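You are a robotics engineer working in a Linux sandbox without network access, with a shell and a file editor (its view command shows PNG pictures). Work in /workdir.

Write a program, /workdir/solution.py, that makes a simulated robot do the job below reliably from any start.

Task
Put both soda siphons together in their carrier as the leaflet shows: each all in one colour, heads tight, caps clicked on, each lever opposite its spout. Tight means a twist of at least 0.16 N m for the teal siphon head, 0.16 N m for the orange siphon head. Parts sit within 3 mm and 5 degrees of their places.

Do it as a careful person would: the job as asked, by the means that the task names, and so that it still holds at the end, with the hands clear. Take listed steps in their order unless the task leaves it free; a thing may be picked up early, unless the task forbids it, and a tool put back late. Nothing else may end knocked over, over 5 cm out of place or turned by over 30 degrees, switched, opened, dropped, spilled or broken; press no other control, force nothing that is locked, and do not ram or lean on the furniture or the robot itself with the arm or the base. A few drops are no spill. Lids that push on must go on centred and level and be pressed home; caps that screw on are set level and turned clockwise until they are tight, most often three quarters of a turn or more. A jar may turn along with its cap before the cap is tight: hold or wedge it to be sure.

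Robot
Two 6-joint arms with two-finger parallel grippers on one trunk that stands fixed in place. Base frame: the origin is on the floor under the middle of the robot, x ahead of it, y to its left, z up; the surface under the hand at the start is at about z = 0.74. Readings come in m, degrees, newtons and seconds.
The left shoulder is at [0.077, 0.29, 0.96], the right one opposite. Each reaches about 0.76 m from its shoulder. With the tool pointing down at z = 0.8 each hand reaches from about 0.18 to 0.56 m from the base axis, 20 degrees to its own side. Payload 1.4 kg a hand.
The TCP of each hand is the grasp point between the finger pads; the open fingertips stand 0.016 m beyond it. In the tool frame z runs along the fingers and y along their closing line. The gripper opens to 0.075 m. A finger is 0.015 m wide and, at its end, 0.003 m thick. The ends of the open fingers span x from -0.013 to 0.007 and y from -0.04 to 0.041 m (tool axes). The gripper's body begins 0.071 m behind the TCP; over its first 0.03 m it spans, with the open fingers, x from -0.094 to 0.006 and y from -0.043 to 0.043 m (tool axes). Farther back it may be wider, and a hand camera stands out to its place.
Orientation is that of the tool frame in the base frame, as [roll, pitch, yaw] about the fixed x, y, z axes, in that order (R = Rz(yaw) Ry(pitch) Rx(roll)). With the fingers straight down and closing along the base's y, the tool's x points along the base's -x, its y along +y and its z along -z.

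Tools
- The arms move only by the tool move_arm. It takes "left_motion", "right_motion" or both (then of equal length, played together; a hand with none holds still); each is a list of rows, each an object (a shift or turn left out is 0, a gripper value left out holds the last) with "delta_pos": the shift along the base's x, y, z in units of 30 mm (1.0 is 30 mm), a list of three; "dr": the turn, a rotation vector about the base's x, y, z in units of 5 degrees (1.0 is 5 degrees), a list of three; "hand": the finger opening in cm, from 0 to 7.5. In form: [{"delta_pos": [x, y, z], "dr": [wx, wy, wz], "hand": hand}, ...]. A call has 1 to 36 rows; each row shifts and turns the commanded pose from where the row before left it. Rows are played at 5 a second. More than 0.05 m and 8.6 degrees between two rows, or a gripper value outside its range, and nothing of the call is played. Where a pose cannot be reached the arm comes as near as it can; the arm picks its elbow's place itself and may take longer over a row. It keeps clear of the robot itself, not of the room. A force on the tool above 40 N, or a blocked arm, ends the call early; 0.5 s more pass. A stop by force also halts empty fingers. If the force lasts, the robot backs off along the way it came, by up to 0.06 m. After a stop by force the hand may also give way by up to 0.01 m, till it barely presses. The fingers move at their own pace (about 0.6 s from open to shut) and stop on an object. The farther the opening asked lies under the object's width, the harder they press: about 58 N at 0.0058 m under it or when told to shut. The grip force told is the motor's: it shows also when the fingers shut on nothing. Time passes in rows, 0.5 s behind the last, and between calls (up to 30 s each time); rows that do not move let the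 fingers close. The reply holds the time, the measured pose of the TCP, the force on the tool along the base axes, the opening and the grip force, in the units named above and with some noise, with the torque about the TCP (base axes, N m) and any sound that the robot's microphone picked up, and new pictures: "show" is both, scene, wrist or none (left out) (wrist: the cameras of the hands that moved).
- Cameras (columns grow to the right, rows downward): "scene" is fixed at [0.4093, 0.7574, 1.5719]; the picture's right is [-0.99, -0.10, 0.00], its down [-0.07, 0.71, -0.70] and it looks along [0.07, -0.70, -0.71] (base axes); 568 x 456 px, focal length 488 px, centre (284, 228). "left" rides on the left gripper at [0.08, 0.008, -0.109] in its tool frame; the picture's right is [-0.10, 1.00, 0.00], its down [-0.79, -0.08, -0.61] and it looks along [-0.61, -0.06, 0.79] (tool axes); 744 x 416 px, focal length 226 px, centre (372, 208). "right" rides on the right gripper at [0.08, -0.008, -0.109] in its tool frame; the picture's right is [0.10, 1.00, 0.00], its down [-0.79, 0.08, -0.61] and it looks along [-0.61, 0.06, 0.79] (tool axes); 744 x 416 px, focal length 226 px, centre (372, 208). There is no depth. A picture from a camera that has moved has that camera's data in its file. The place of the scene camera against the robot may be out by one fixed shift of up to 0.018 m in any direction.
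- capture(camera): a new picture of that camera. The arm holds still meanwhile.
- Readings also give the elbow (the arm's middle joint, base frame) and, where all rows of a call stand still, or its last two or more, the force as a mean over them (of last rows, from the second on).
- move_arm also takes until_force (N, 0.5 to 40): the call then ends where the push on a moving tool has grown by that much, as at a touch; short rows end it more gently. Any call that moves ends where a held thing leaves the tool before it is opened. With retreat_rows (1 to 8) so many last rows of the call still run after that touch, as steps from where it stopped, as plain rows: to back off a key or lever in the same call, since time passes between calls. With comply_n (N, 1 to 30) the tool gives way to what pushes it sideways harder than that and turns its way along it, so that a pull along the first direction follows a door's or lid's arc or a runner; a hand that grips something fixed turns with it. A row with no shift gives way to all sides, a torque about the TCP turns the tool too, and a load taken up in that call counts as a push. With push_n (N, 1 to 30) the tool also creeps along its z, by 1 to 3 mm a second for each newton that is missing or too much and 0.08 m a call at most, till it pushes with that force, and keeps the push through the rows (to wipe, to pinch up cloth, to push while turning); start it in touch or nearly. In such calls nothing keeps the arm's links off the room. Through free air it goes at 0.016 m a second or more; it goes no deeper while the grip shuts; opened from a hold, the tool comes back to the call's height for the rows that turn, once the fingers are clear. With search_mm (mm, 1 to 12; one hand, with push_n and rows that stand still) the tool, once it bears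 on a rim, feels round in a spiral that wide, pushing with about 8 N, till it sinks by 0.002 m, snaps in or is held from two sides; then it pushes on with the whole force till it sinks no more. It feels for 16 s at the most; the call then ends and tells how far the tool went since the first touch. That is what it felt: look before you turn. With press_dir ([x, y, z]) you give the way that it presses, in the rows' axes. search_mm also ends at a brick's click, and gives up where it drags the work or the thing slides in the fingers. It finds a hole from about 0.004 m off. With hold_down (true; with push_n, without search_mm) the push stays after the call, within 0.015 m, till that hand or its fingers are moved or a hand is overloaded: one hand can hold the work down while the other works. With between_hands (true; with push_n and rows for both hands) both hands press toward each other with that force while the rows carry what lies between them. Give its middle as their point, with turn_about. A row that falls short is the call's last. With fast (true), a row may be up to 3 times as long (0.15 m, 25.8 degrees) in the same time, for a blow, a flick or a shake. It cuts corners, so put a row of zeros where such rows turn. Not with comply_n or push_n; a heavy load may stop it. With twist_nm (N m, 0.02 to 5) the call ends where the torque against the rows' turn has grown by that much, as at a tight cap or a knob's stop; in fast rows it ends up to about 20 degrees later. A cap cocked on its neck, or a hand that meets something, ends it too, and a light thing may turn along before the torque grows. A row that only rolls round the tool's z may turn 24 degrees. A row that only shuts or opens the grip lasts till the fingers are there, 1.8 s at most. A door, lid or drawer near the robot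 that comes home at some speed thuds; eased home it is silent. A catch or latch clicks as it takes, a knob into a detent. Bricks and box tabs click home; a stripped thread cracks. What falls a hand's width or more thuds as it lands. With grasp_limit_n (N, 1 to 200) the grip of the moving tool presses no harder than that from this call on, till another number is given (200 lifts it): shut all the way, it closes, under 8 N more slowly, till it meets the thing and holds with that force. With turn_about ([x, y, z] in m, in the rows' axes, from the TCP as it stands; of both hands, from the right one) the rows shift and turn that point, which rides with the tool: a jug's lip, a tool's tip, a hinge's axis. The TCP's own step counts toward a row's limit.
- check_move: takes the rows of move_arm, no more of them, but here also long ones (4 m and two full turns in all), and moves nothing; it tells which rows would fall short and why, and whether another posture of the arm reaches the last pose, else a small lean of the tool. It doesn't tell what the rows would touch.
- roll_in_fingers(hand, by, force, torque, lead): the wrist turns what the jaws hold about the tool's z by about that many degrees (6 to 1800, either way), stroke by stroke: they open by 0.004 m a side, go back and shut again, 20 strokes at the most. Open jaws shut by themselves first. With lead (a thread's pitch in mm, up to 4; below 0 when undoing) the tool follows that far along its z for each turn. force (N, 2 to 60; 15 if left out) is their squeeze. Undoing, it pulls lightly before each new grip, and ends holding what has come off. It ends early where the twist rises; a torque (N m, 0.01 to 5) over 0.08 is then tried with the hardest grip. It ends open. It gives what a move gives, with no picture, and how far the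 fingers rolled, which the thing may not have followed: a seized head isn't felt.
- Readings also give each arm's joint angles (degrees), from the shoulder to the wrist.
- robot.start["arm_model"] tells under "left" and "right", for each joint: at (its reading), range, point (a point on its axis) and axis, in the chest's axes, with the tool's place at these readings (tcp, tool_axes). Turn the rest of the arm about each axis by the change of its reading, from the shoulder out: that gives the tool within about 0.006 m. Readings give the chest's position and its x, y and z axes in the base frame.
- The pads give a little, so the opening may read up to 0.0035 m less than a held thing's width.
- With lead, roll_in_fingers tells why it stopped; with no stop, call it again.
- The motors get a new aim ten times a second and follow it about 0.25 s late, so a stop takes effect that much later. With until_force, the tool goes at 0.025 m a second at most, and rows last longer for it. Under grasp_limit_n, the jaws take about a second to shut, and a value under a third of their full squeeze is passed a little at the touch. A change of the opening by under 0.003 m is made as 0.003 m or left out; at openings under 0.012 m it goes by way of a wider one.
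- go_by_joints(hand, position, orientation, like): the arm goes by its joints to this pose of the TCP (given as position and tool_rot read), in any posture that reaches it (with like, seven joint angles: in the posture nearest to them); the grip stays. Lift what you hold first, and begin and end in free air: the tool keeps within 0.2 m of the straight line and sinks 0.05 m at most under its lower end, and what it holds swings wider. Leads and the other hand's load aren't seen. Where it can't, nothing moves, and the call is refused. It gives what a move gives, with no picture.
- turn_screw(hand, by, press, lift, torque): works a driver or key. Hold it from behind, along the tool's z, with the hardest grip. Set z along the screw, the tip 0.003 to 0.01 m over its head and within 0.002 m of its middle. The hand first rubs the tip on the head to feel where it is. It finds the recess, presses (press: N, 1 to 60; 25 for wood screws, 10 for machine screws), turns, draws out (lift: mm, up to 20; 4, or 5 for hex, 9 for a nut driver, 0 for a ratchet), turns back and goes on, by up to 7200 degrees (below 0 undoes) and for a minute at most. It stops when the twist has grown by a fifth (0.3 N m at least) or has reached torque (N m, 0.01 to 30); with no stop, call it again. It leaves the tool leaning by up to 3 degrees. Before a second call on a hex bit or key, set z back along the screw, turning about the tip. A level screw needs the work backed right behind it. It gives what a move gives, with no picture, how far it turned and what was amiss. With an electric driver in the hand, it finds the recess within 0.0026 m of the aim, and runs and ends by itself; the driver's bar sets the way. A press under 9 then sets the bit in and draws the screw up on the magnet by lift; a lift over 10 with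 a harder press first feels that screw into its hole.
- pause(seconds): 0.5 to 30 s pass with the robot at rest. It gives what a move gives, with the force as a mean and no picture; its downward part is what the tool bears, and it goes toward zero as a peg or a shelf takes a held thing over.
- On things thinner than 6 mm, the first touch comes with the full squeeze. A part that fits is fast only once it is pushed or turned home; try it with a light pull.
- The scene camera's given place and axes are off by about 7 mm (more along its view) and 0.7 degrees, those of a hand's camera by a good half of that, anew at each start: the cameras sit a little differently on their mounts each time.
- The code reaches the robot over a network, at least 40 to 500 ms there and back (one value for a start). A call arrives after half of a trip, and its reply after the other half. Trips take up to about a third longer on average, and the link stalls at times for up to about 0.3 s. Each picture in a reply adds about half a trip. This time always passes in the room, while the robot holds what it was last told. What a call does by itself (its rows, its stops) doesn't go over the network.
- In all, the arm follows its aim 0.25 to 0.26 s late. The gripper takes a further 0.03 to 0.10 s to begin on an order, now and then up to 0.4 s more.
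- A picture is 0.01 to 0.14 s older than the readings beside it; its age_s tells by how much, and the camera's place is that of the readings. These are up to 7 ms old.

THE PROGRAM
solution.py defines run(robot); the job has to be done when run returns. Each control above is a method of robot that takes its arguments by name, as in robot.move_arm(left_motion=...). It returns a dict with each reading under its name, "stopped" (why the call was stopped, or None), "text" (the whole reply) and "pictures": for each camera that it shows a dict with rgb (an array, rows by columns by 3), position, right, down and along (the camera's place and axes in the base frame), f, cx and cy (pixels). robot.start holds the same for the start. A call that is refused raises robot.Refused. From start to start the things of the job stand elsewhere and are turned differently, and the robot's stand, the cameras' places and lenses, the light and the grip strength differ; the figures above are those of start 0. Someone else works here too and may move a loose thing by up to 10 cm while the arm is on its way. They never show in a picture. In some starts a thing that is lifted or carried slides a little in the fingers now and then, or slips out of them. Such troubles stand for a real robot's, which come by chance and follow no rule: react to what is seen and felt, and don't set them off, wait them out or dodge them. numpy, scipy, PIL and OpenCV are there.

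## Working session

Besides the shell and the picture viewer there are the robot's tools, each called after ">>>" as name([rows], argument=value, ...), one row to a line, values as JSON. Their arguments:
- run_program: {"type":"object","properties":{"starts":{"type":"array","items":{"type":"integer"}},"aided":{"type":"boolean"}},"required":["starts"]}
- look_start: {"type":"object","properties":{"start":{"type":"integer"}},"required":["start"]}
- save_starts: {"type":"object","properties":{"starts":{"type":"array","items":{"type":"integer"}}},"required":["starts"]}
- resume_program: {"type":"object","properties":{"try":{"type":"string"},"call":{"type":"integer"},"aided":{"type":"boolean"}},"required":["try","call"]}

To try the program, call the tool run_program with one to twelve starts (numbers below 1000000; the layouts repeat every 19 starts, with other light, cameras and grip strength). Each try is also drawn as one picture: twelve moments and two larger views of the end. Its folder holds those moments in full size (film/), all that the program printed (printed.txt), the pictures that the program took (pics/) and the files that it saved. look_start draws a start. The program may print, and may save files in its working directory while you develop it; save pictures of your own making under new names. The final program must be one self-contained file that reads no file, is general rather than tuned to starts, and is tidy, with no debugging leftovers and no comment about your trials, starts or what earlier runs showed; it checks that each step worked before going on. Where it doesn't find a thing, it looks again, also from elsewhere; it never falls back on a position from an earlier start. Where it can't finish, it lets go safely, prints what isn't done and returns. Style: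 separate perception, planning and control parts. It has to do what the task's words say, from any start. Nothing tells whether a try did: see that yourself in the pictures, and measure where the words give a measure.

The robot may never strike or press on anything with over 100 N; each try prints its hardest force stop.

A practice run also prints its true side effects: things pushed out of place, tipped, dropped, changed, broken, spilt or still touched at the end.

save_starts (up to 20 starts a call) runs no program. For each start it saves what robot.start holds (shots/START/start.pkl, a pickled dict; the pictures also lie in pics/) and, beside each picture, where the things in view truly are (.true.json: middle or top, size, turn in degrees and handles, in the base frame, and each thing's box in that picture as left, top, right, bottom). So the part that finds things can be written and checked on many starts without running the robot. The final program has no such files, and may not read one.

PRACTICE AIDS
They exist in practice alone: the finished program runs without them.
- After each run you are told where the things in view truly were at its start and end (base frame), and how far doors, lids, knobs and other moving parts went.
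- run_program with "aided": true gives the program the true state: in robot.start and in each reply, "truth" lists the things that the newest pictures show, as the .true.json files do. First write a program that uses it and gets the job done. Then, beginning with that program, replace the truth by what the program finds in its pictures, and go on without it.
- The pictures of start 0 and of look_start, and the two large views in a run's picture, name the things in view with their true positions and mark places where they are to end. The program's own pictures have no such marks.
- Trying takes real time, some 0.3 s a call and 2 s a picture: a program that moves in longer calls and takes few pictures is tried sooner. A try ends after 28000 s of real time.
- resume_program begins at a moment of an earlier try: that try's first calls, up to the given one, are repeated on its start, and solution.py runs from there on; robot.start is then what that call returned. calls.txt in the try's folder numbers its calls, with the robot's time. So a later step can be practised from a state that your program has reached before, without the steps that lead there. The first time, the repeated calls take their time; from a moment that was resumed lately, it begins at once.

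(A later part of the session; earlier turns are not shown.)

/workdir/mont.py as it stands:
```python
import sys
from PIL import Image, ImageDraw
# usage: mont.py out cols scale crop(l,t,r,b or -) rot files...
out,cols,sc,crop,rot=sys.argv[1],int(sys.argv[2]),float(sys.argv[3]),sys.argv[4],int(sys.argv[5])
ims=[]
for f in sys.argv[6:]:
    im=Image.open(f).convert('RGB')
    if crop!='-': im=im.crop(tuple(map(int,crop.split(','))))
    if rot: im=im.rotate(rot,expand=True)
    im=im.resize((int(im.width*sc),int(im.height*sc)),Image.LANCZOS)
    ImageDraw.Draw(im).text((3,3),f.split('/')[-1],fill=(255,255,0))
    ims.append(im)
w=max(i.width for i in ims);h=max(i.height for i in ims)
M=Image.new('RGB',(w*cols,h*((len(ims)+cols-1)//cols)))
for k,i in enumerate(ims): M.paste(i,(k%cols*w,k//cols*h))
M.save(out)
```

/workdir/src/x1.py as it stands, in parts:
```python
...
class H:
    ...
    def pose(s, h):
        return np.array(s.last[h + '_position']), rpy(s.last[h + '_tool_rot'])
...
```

>>> run_program(starts=[0,19], aided=true)

```text
start 0: the program ran to its end; ended at 129 s after 47 calls; force stops 0; side effects: none; picture: runs/004_start0/film.png
truly, at the start (base frame, m): teal siphon bottle middle [0.461, 0.403, 0.817], turned -59.0 degrees; rubber neck seal middle [0.484, 0.303, 0.747], turned 65.0 degrees; dip tube middle [0.479, -0.183, 0.819], turned -115.0 degrees; brass valve pin middle [0.449, 0.036, 0.756], turned 96.0 degrees; orange siphon bottle middle [0.564, 0.221, 0.817], turned 79.0 degrees; rubber neck seal middle [0.41, 0.047, 0.747], turned 91.0 degrees; dip tube middle [0.452, -0.241, 0.819], turned -115.0 degrees; brass valve pin middle [0.545, -0.345, 0.756], turned 4.0 degrees; teal siphon head middle [0.625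, -0.257, 0.756], turned 91.0 degrees; teal lever cap middle [0.635, -0.171, 0.754], turned 176.0 degrees; orange siphon head middle [0.687, -0.354, 0.756], turned 22.0 degrees; orange lever cap middle [0.454, -0.34, 0.754], turned 94.0 degrees; siphon carrier middle [0.55, 0.02, 0.762], turned -90.0 degrees; tube stand middle [0.466, -0.212, 0.769], turned -115.0 degrees
truly, at the end (base frame, m): teal siphon bottle middle [0.461, 0.403, 0.817], turned -59.0 degrees; rubber neck seal middle [0.484, 0.303, 0.747], turned 65.0 degrees; dip tube middle [0.479, -0.183, 0.819], turned -115.0 degrees; brass valve pin middle [0.449, 0.036, 0.756], turned 96.0 degrees; orange siphon bottle middle [0.564, 0.221, 0.817], turned 79.0 degrees; rubber neck seal middle [0.41, 0.047, 0.747], turned 91.0 degrees; dip tube middle [0.452, -0.241, 0.819], turned -115.0 degrees; brass valve pin middle [0.545, -0.345, 0.756], turned 4.0 degrees; teal siphon head middle [0.625, -0.257, 0.756], turned 91.0 degrees; teal lever cap middle [0.635, -0.171, 0.754], turned 176.0 degrees; orange siphon head middle [0.687, -0.354, 0.756], turned 22.0 degrees; orange lever cap middle [0.454, -0.34, 0.754], turned 94.0 degrees; tube stand middle [0.466, -0.212, 0.769], turned -115.0 degrees; siphon carrier middle [0.55, 0.02, 0.762], turned -90.0 degrees
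9  0.6]  
l [-30.2  17.1  90.1  50.9   5.3  -7.5] err [-0.   1.3 -0.4  0.5 -0.8 -0.6]  
l [-42.5  -2.8 110.5  28.4  15.8  29.5] err [ 0.4  0.6 -0.6  0.9 -1.2 -0.5]  
l [  0.3  -3.9 111.6  56.1  -3.4 -11.6] err [-0.3  0.8 -0.4 -0.9  0.8  0.8]  
l [-29.5  45.7  47.3  74.7  10.3  39.4] err [-0.3 -1.   1.  -0.6 -0.7 -0.5]  
l [ -2.3  20.1  74.   67.4 -16.1 -39.7] err [ 0.2  1.4 -0.7  0.6  0.7  0.5]  
l [-30.1  -6.3 105.6  52.8   9.1  16.6] err [ 0.1  0.9 -1.2  0.8 -0.6 -0.5]  
l [-31.3  -5.8 121.   13.5  -6.6  49.8] err [ 0.1  0.2 -0.9  1.1  1.  -0.3]  
l [-33.7  -4.5 110.2  58.9   1.6  97.7] err [ 0.3 -0.8  1.2 -0.6 -0.5 -0.3]  
l [-12.1  49.1  40.3  71.9 -13.   15.8] err [ 0.2 -2.   2.4 -1.5  0.8  0.5]  
l [ 50. -10. 105.  70.   0.   0.] err [-0.7  1.3 -1.1  0.5 -0.4  0.8]  
r [ 0.  0. 95. 70.  0.  0.] err [-0.1 -0.9  1.5  0.2  0.6  0.7]  
r [19.8 19.3 84.  51.7 13.1 26. ] err [-0.  -1.2  1.5  0.4 -0.6 -0.8]  
r [ -4.6  -8.8 116.1  28.5  25.1 104.6] err [ 0.2  0.9 -1.2  1.5 -0.4 -0.6]  
r [-14.2   2.7 115.8   4.9  29.7  35.6] err [ 0.4 -0.9 -0.7  1.3 -0.5  0.5]  
r [ 0.  35.9 42.3 75.1 11.5 21.6] err [-0.  -1.4  1.4 -1.3  0.6  0.6]  
r [ -4.8 -28.8 141.9   1.7  22.   80.7] err [ 0.4  0.5 -0.8  1.6 -0.9 -1. ]  
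r [23.2  6.4 96.4 45.3 -2.1 35.4] err [ 0.  -1.   1.7 -1.5  0.3  0.5]  
r [ 25.5   6.7 104.1  49.6  -4.4 -12.2] err [-0.3 -0.8 -0.6 -0.9  0.5  0.6]  
r [10.6 22.3 84.9 44.3 22.7 35.4] err [-0.1 -1.   1.3  0.4 -0.5 -0.7]  
r [18.3  1.6 99.1 70.2 12.4 53.6] err [-0.2  0.9 -0.2 -1.4  0.4 -0.6]  
r [31.3 12.4 87.9 61.3  3.8 40.7] err [-0.2 -0.4  0.8  0.4  0.7  0.7]  
r [ -4.9  23.3  88.2  36.6  60.3 -43.7] err [ 0.1 -1.2 -0.3  0.7 -1.   0.8]  
r [15.4 35.3 66.  63.6 21.3 53.4] err [-0.1 -0.9  0.6 -0.8  0.5 -0.8]  
r [ 34.5  19.6  91.4  37.8  -6.2 -10.1] err [-0.2  1.2 -0.6  0.7  0.9  0.5]  
r [ 38.7  27.3  72.9  74.5 -14.4 -69.2] err [-0.2 -0.9  0.7 -0.9  0.4  0.7]  
r [26.7 27.4 77.8 49.7 12.3 23.4] err [ 0.3 -0.5 -0.2  0.4 -0.7 -0.9]  
r [ -6.9  -9.8 126.1  31.1  37.   43.3] err [ 0.2  0.5 -0.5  0.7 -0.7 -1. ]  
r [41.4  7.5 84.6 75.1  2.2 53. ] err [-0.1 -1.1  1.8 -1.4  0.7 -0.6]  
r [ 40.8  20.8  75.3  71.3  -3.6 -15.6] err [ 0.3 -1.   1.6  0.   0.7  0.6]  
r [34.6 11.  80.5 56.8 10.8  3.9] err [-0.   0.8 -0.3  0.7 -0.6 -0.3]  
r [ 23.3  30.9  68.7  73.8  -7.7 -49.1] err [ 0.1 -0.9  1.  -0.7  0.5  0.4]  
r [-20.3  -1.9 121.1  27.2  41.2  16.8] err [ 0.   0.8 -0.2  0.4 -0.9 -0.5]  
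r [-1.3  4.8 91.9 75.9 13.9 -8.3] err [-0.2 -0.7  1.2 -0.9  0.5  0.5]

start 19: the program ran to its end; ended at 133 s after 47 calls; force stops 0; side effects: none; picture: runs/004_start19/film.png
truly, at the start (base frame, m): teal siphon bottle middle [0.461, 0.403, 0.817], turned -59.0 degrees; rubber neck seal middle [0.484, 0.303, 0.747], turned 65.0 degrees; dip tube middle [0.479, -0.183, 0.819], turned -115.0 degrees; brass valve pin middle [0.449, 0.036, 0.756], turned 96.0 degrees; orange siphon bottle middle [0.564, 0.221, 0.817], turned 79.0 degrees; rubber neck seal middle [0.41, 0.047, 0.747], turned 91.0 degrees; dip tube middle [0.452, -0.241, 0.819], turned -115.0 degrees; brass valve pin middle [0.545, -0.345, 0.756], turned 4.0 degrees; teal siphon head middle [0.625, -0.257, 0.756], turned 91.0 degrees; teal lever cap middle [0.635, -0.171, 0.754], turned 176.0 degrees; orange siphon head middle [0.687, -0.354, 0.756], turned 22.0 degrees; orange lever cap middle [0.454, -0.34, 0.754], turned 94.0 degrees; siphon carrier middle [0.55, 0.02, 0.762], turned -90.0 degrees; tube stand middle [0.466, -0.212, 0.769], turned -115.0 degrees
truly, at the end (base frame, m): teal siphon bottle middle [0.461, 0.403, 0.817], turned -59.0 degrees; rubber neck seal middle [0.484, 0.303, 0.747], turned 65.0 degrees; dip tube middle [0.479, -0.183, 0.819], turned -115.0 degrees; brass valve pin middle [0.449, 0.036, 0.756], turned 96.0 degrees; orange siphon bottle middle [0.564, 0.221, 0.817], turned 79.0 degrees; rubber neck seal middle [0.41, 0.047, 0.747], turned 91.0 degrees; dip tube middle [0.452, -0.241, 0.819], turned -115.0 degrees; brass valve pin middle [0.545, -0.345, 0.756], turned 4.0 degrees; teal siphon head middle [0.625, -0.257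, 0.756], turned 91.0 degrees; teal lever cap middle [0.635, -0.171, 0.754], turned 176.0 degrees; orange siphon head middle [0.687, -0.354, 0.756], turned 22.0 degrees; orange lever cap middle [0.454, -0.34, 0.754], turned 94.0 degrees; tube stand middle [0.466, -0.212, 0.769], turned -115.0 degrees; siphon carrier middle [0.55, 0.02, 0.762], turned -90.0 degrees
8  0.3]  
l [-30.2  17.1  90.1  50.9   5.3  -7.5] err [-0.3  1.5 -1.1  0.9 -0.8 -0.5]  
l [-42.5  -2.8 110.5  28.4  15.8  29.5] err [ 0.4  0.9 -1.1  1.2 -1.1 -0.5]  
l [  0.3  -3.9 111.6  56.1  -3.4 -11.6] err [-0.2  1.  -0.8 -0.8  0.7  0.6]  
l [-29.5  45.7  47.3  74.7  10.3  39.4] err [-0.3 -1.4  1.6 -0.9 -0.7 -0.5]  
l [ -2.3  20.1  74.   67.4 -16.1 -39.7] err [-0.   1.2 -0.9  0.8  0.9  0.7]  
l [-30.1  -6.3 105.6  52.8   9.1  16.6] err [ 0.2  0.5 -0.6  0.7 -0.5 -0.3]  
l [-31.3  -5.8 121.   13.5  -6.6  49.8] err [ 0.3 -0.2 -0.7  0.7  0.8 -0.4]  
l [-33.7  -4.5 110.2  58.9   1.6  97.7] err [ 0.  -0.7  0.8 -0.5 -0.4 -0.3]  
l [-12.1  49.1  40.3  71.9 -13.   15.8] err [-0.  -1.   0.6 -0.3  1.   0.5]  
l [ 50. -10. 105.  70.   0.   0.] err [-0.4  0.6 -0.6  0.6 -0.5  0.7]  
r [ 0.  0. 95. 70.  0.  0.] err [ 0.3 -0.4  0.8  0.5  0.4  0.1]  
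r [19.8 19.3 84.  51.7 13.1 26. ] err [-0.  -0.9  0.8  1.2 -0.5 -0.5]  
r [ -4.6  -8.8 116.1  28.5  25.1 104.6] err [ 0.5  0.9 -0.8  0.9 -0.9 -0.8]  
r [-14.2   2.7 115.8   4.9  29.7  35.6] err [ 0.4 -0.9 -0.5  1.5 -0.9  0.5]  
r [ 0.  35.9 42.3 75.1 11.5 21.6] err [-0.1 -1.5  1.5 -1.4  0.7  0.5]  
r [ -4.8 -28.8 141.9   1.7  22.   80.7] err [ 0.4  0.7 -0.9  1.3 -0.8 -0.8]  
r [23.2  6.4 96.4 45.3 -2.1 35.4] err [ 0.1 -0.8  1.2 -1.1  0.1  0.4]  
r [ 25.5   6.7 104.1  49.6  -4.4 -12.2] err [-0.2 -0.7 -0.4 -1.   0.5  0.6]  
r [10.6 22.3 84.9 44.3 22.7 35.4] err [ 0.1 -0.7  0.8  0.6 -1.  -0.7]  
r [18.3  1.6 99.1 70.2 12.4 53.6] err [-0.5  0.7 -0.3 -0.8  0.7 -0.3]  
r [31.3 12.4 87.9 61.3  3.8 40.7] err [ 0.2 -1.2  1.4  0.8  0.4  0.1]  
r [ -4.9  23.3  88.2  36.6  60.3 -43.7] err [ 0.2 -1.1 -0.1  0.8 -1.1  0.7]  
r [15.4 35.3 66.  63.6 21.3 53.4] err [-0.1 -0.8  0.6 -0.6  0.4 -0.8]  
r [ 34.5  19.6  91.4  37.8  -6.2 -10.1] err [ 0.1  1.2 -0.3  0.5  0.5  0.3]  
r [ 38.7  27.3  72.9  74.5 -14.4 -69.2] err [-0.2 -1.1  0.9 -0.9  0.6  0.7]  
r [26.7 27.4 77.8 49.7 12.3 23.4] err [ 0.3 -0.5 -0.2  0.2 -0.7 -0.9]  
r [ -6.9  -9.8 126.1  31.1  37.   43.3] err [ 0.3  0.3  0.4 -0.  -1.1 -0.9]  
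r [41.4  7.5 84.6 75.1  2.2 53. ] err [-0.1 -0.8  1.2 -0.8  0.7 -0.4]  
r [ 40.8  20.8  75.3  71.3  -3.6 -15.6] err [ 0.2 -1.   1.1  0.6  0.7  0.8]  
r [34.6 11.  80.5 56.8 10.8  3.9] err [ 0.2  0.9 -0.5  0.7 -0.6 -0.6]  
r [ 23.3  30.9  68.7  73.8  -7.7 -49.1] err [ 0.1 -1.2  1.8 -1.3  0.6  0.7]  
r [-20.3  -1.9 121.1  27.2  41.2  16.8] err [ 0.3  1.1 -0.8  0.8 -1.  -0.9]  
r [-1.3  4.8 91.9 75.9 13.9 -8.3] err [-0.4 -0.7  1.4 -1.   0.6  1. ]
```

```bash
cd /workdir; python3 - <<'E'
import pickle,numpy as np
from PIL import Image
im=Image.fromarray(pickle.load(open('shots/17/start.pkl','rb'))['pictures']['scene']['rgb'])
a=im.crop((90,165,530,420)).resize((440*4,255*4),Image.BICUBIC); a.save('v/a.png')
E
```

```text
(no output)
```

View /workdir/v/a.png

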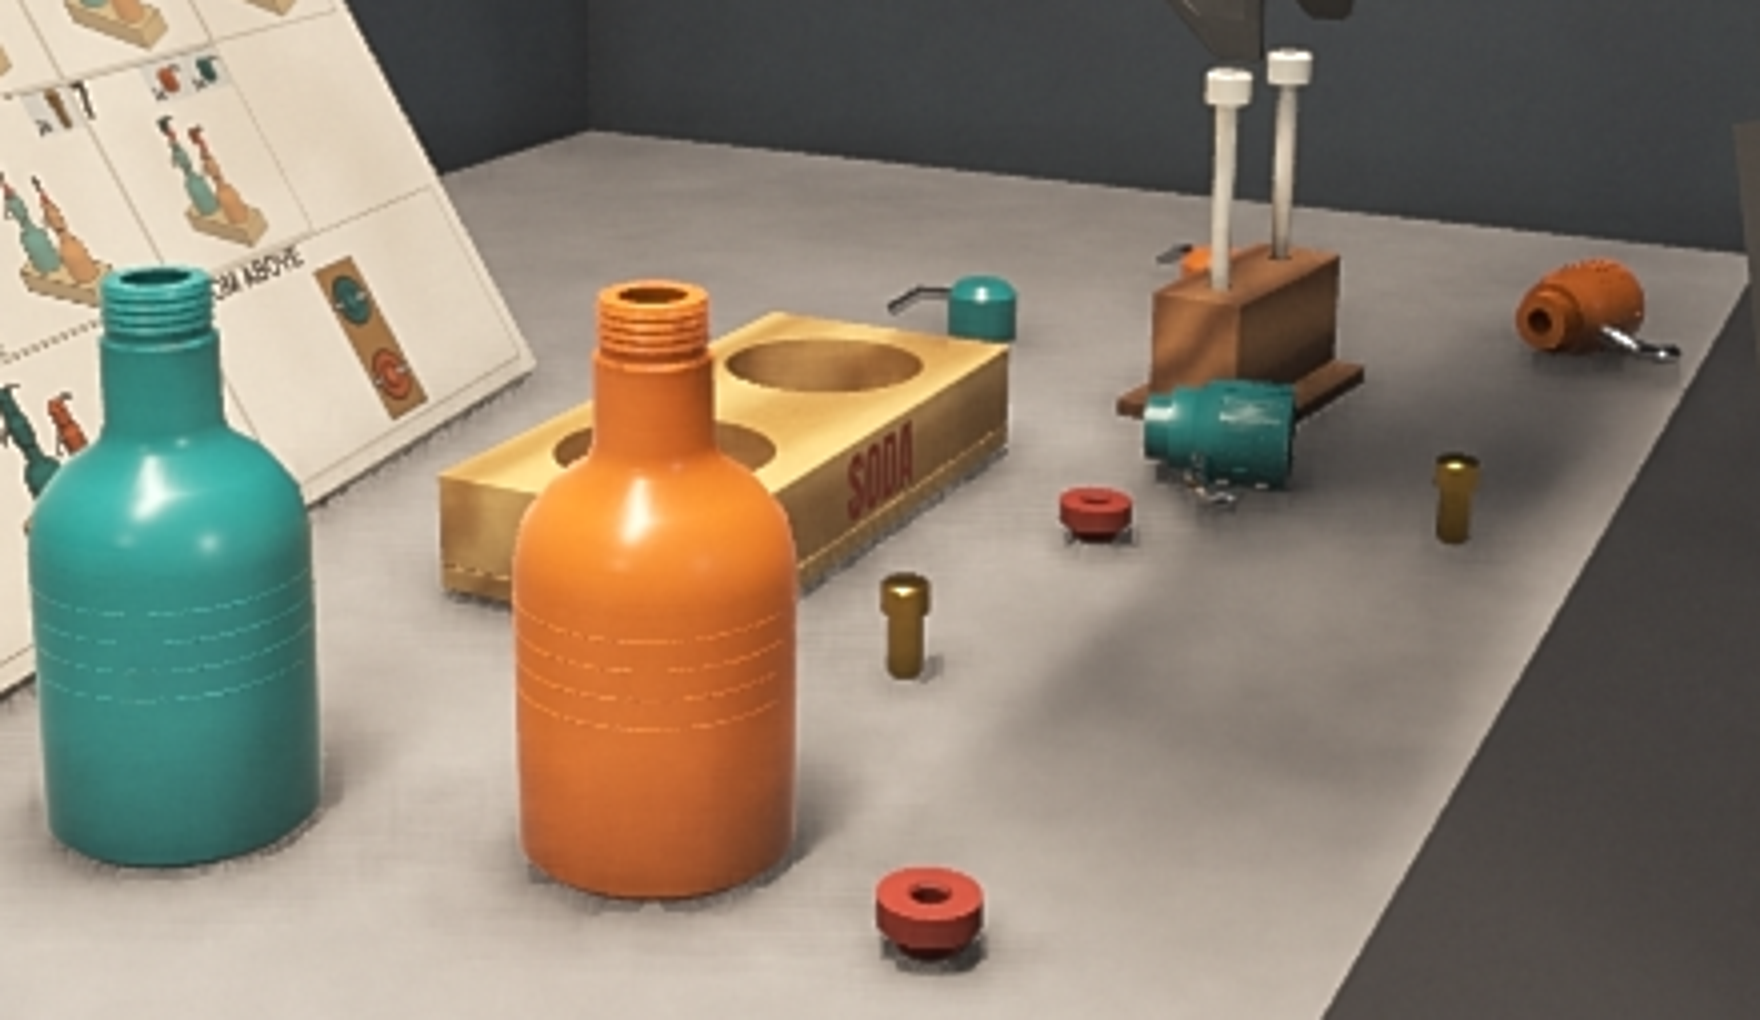

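```bash
cd /workdir
cat > a3.py <<'E'
import pickle,json,numpy as np,cv2
from PIL import Image,ImageDraw
cols={'teal':(0,200,200),'orange':(255,130,0),'rubber':(255,0,60),'brass':(120,255,0),'siphon':(255,255,120),'tube':(200,120,255)}
W=Image.new('RGB',(1500,500));d=ImageDraw.Draw(W)
rng=np.random.default_rng(0)
for i in range(19):
    s=pickle.load(open(f'shots/{i}/start.pkl','rb'))
    for c in ['left','right']:
        im=s['pictures'][c]['rgb'].astype(np.float32)
        sm=cv2.GaussianBlur(im,(0,0),0.8)
        mx=sm.max(2);mn=sm.min(2)
        m=((mx-mn)/(mx+1)<0.3)&(mx>100)&(mx<245)
        wb=np.median(sm[m]/sm[m].mean(1,keepdims=True),0)
        if c=='left':print(i,wb.round(2),np.median(mx[m]),end=' | ')
        n=sm/wb
        hsv=cv2.cvtColor(n/255,cv2.COLOR_RGB2HSV)
        for t in json.load(open(f'shots/{i}/pics/000_{c}.true.json'))['things']:
            k=t['name'].split()[0]
            if k not in cols: continue
            l,tp,r,b=t['box']; h=hsv[tp:b+1,l:r+1].reshape(-1,3)
            h=h[(h[:,1]>0.25)&(h[:,2]>0.12)]
            if len(h)<5: continue
            for x in h[rng.integers(len(h),size=120)]:
                hh=(x[0]+30)%360
                u=hh*6 if hh<100 else (hh-90)*5+20
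                d.point((u,500-x[1]*500),fill=cols[k]); d.point((u+750,500-x[2]*450),fill=cols[k])
for hh in list(range(-20,70,10))+list(range(160,200,10)):
    u=(hh+30)*6 if hh<70 else (hh+30-90)*5+20
    d.text((u,485),str(hh)); d.text((u+750,485),str(hh))
W.save('v/a.png')
E
python3 a3.py
```

```text
0 [1.03 0.98 0.99] 181.60931 | Traceback (most recent call last):
  File "/workdir/a3.py", line 20, in <module>
    l,tp,r,b=t['box']; h=hsv[tp:b+1,l:r+1].reshape(-1,3)
             ~^^^^^^^
KeyError: 'box'
```

View /workdir/v/a.png

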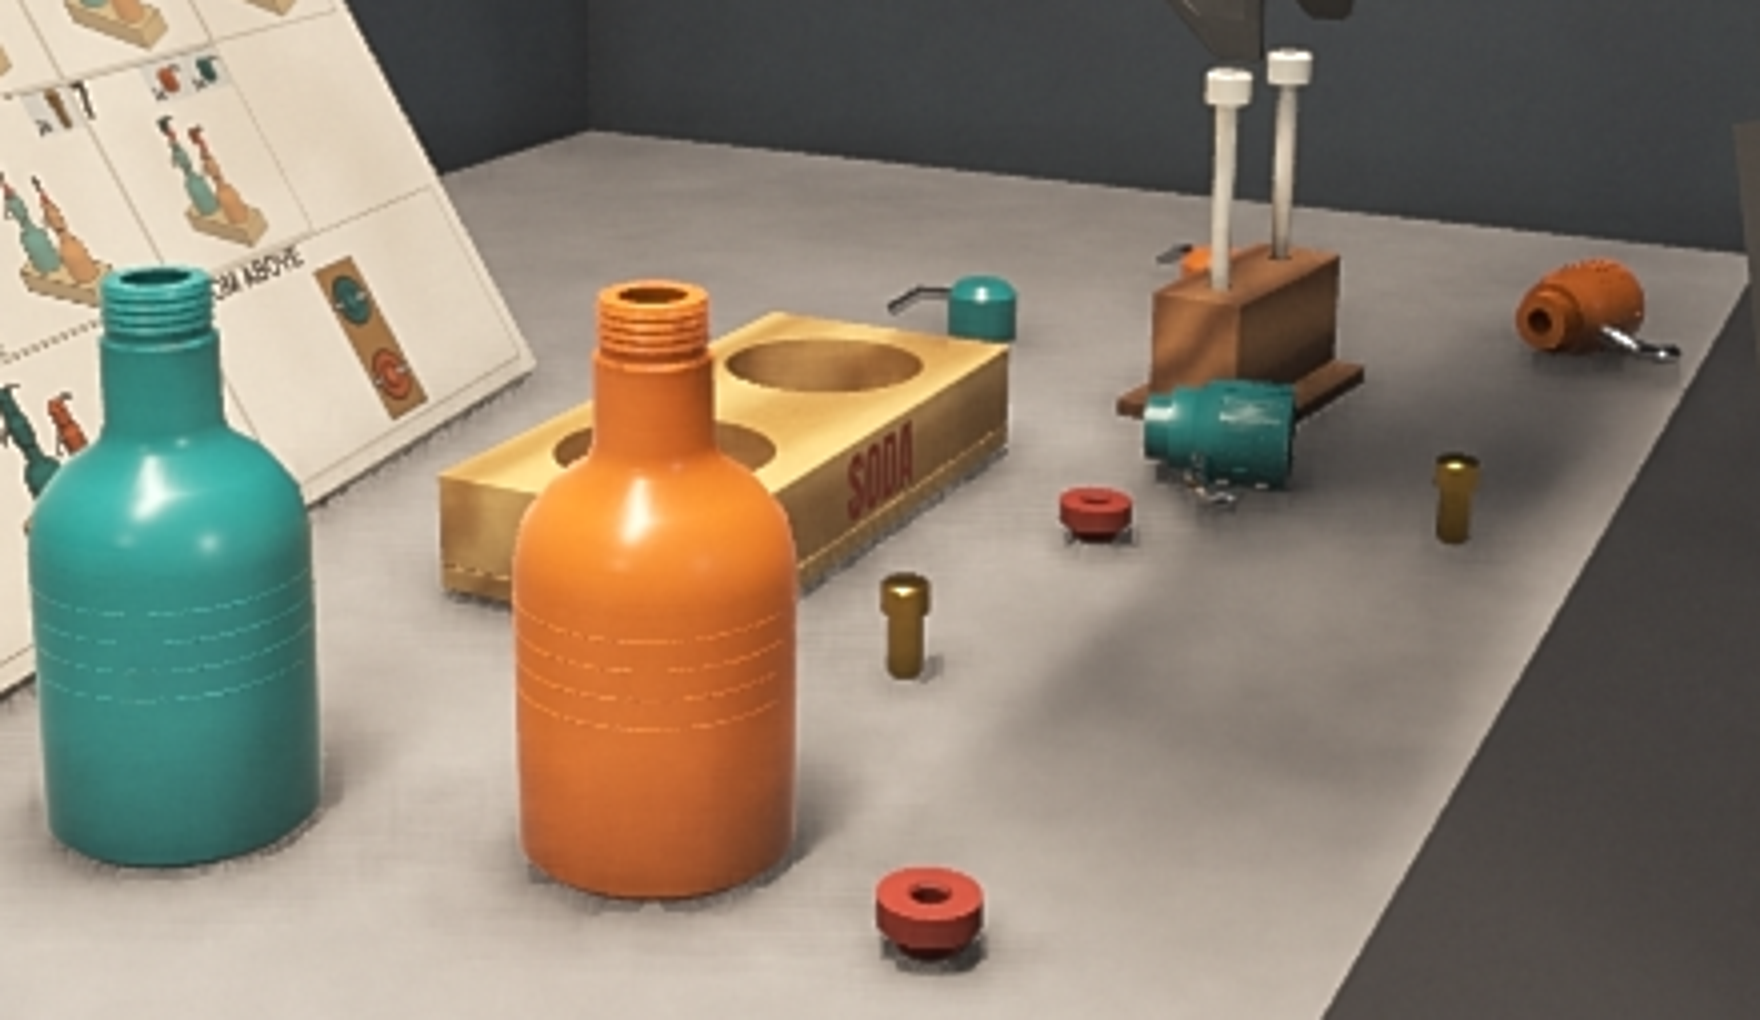

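```bash
cd /workdir; sed -i "s/if k not in cols: continue/if k not in cols or 'box' not in t: continue/" a3.py; python3 a3.py; python3 - <<'E'
import pickle
L=pickle.load(open('/workdir/runs/004_start0/log.pkl','rb'))
print(L[3][1]['truth'] if not isinstance(L[3][1]['truth'],list) else L[3][1]['truth'][:2])
E
```

```text
0 [1.03 0.98 0.99] 181.60931 | 1 [1.03 1.01 0.95] 181.4961 | 2 [1.1  0.99 0.91] 173.43274 | 3 [1.04 0.97 0.99] 157.98254 | 4 [1.1 1.  0.9] 194.76106 | 5 [1.01 1.01 0.98] 192.44965 | 6 [1.08 0.99 0.93] 168.02353 | 7 [1.07 0.99 0.93] 173.57173 | 8 [1.05 1.01 0.93] 184.65955 | 9 [1.06 1.   0.93] 185.84677 | 10 [1.09 1.   0.91] 202.02121 | 11 [1.08 1.01 0.91] 191.32503 | 12 [1.06 0.99 0.94] 204.8001 | 13 [1.05 1.   0.95] 184.99731 | 14 [1.08 1.01 0.91] 185.70563 | 15 [1.05 0.99 0.95] 178.51277 | 16 [1.11 0.99 0.89] 176.92703 | 17 [1.12 1.   0.88] 178.50598 | 18 [1.11 0.99 0.89] 172.075 | [{'name': 'teal siphon bottle', 'centre': [0.461, 0.403, 0.817], 'size': [0.076, 0.076, 0.155], 'yaw': -59.0, 'tilt': 0, 'foot_top_z': [0.74, 0.895]}, {'name': 'rubber neck seal', 'centre': [0.484, 0.303, 0.747], 'size': [0.027, 0.027, 0.015], 'yaw': 65.0, 'tilt': 0, 'foot_top_z': [0.74, 0.755]}]
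```

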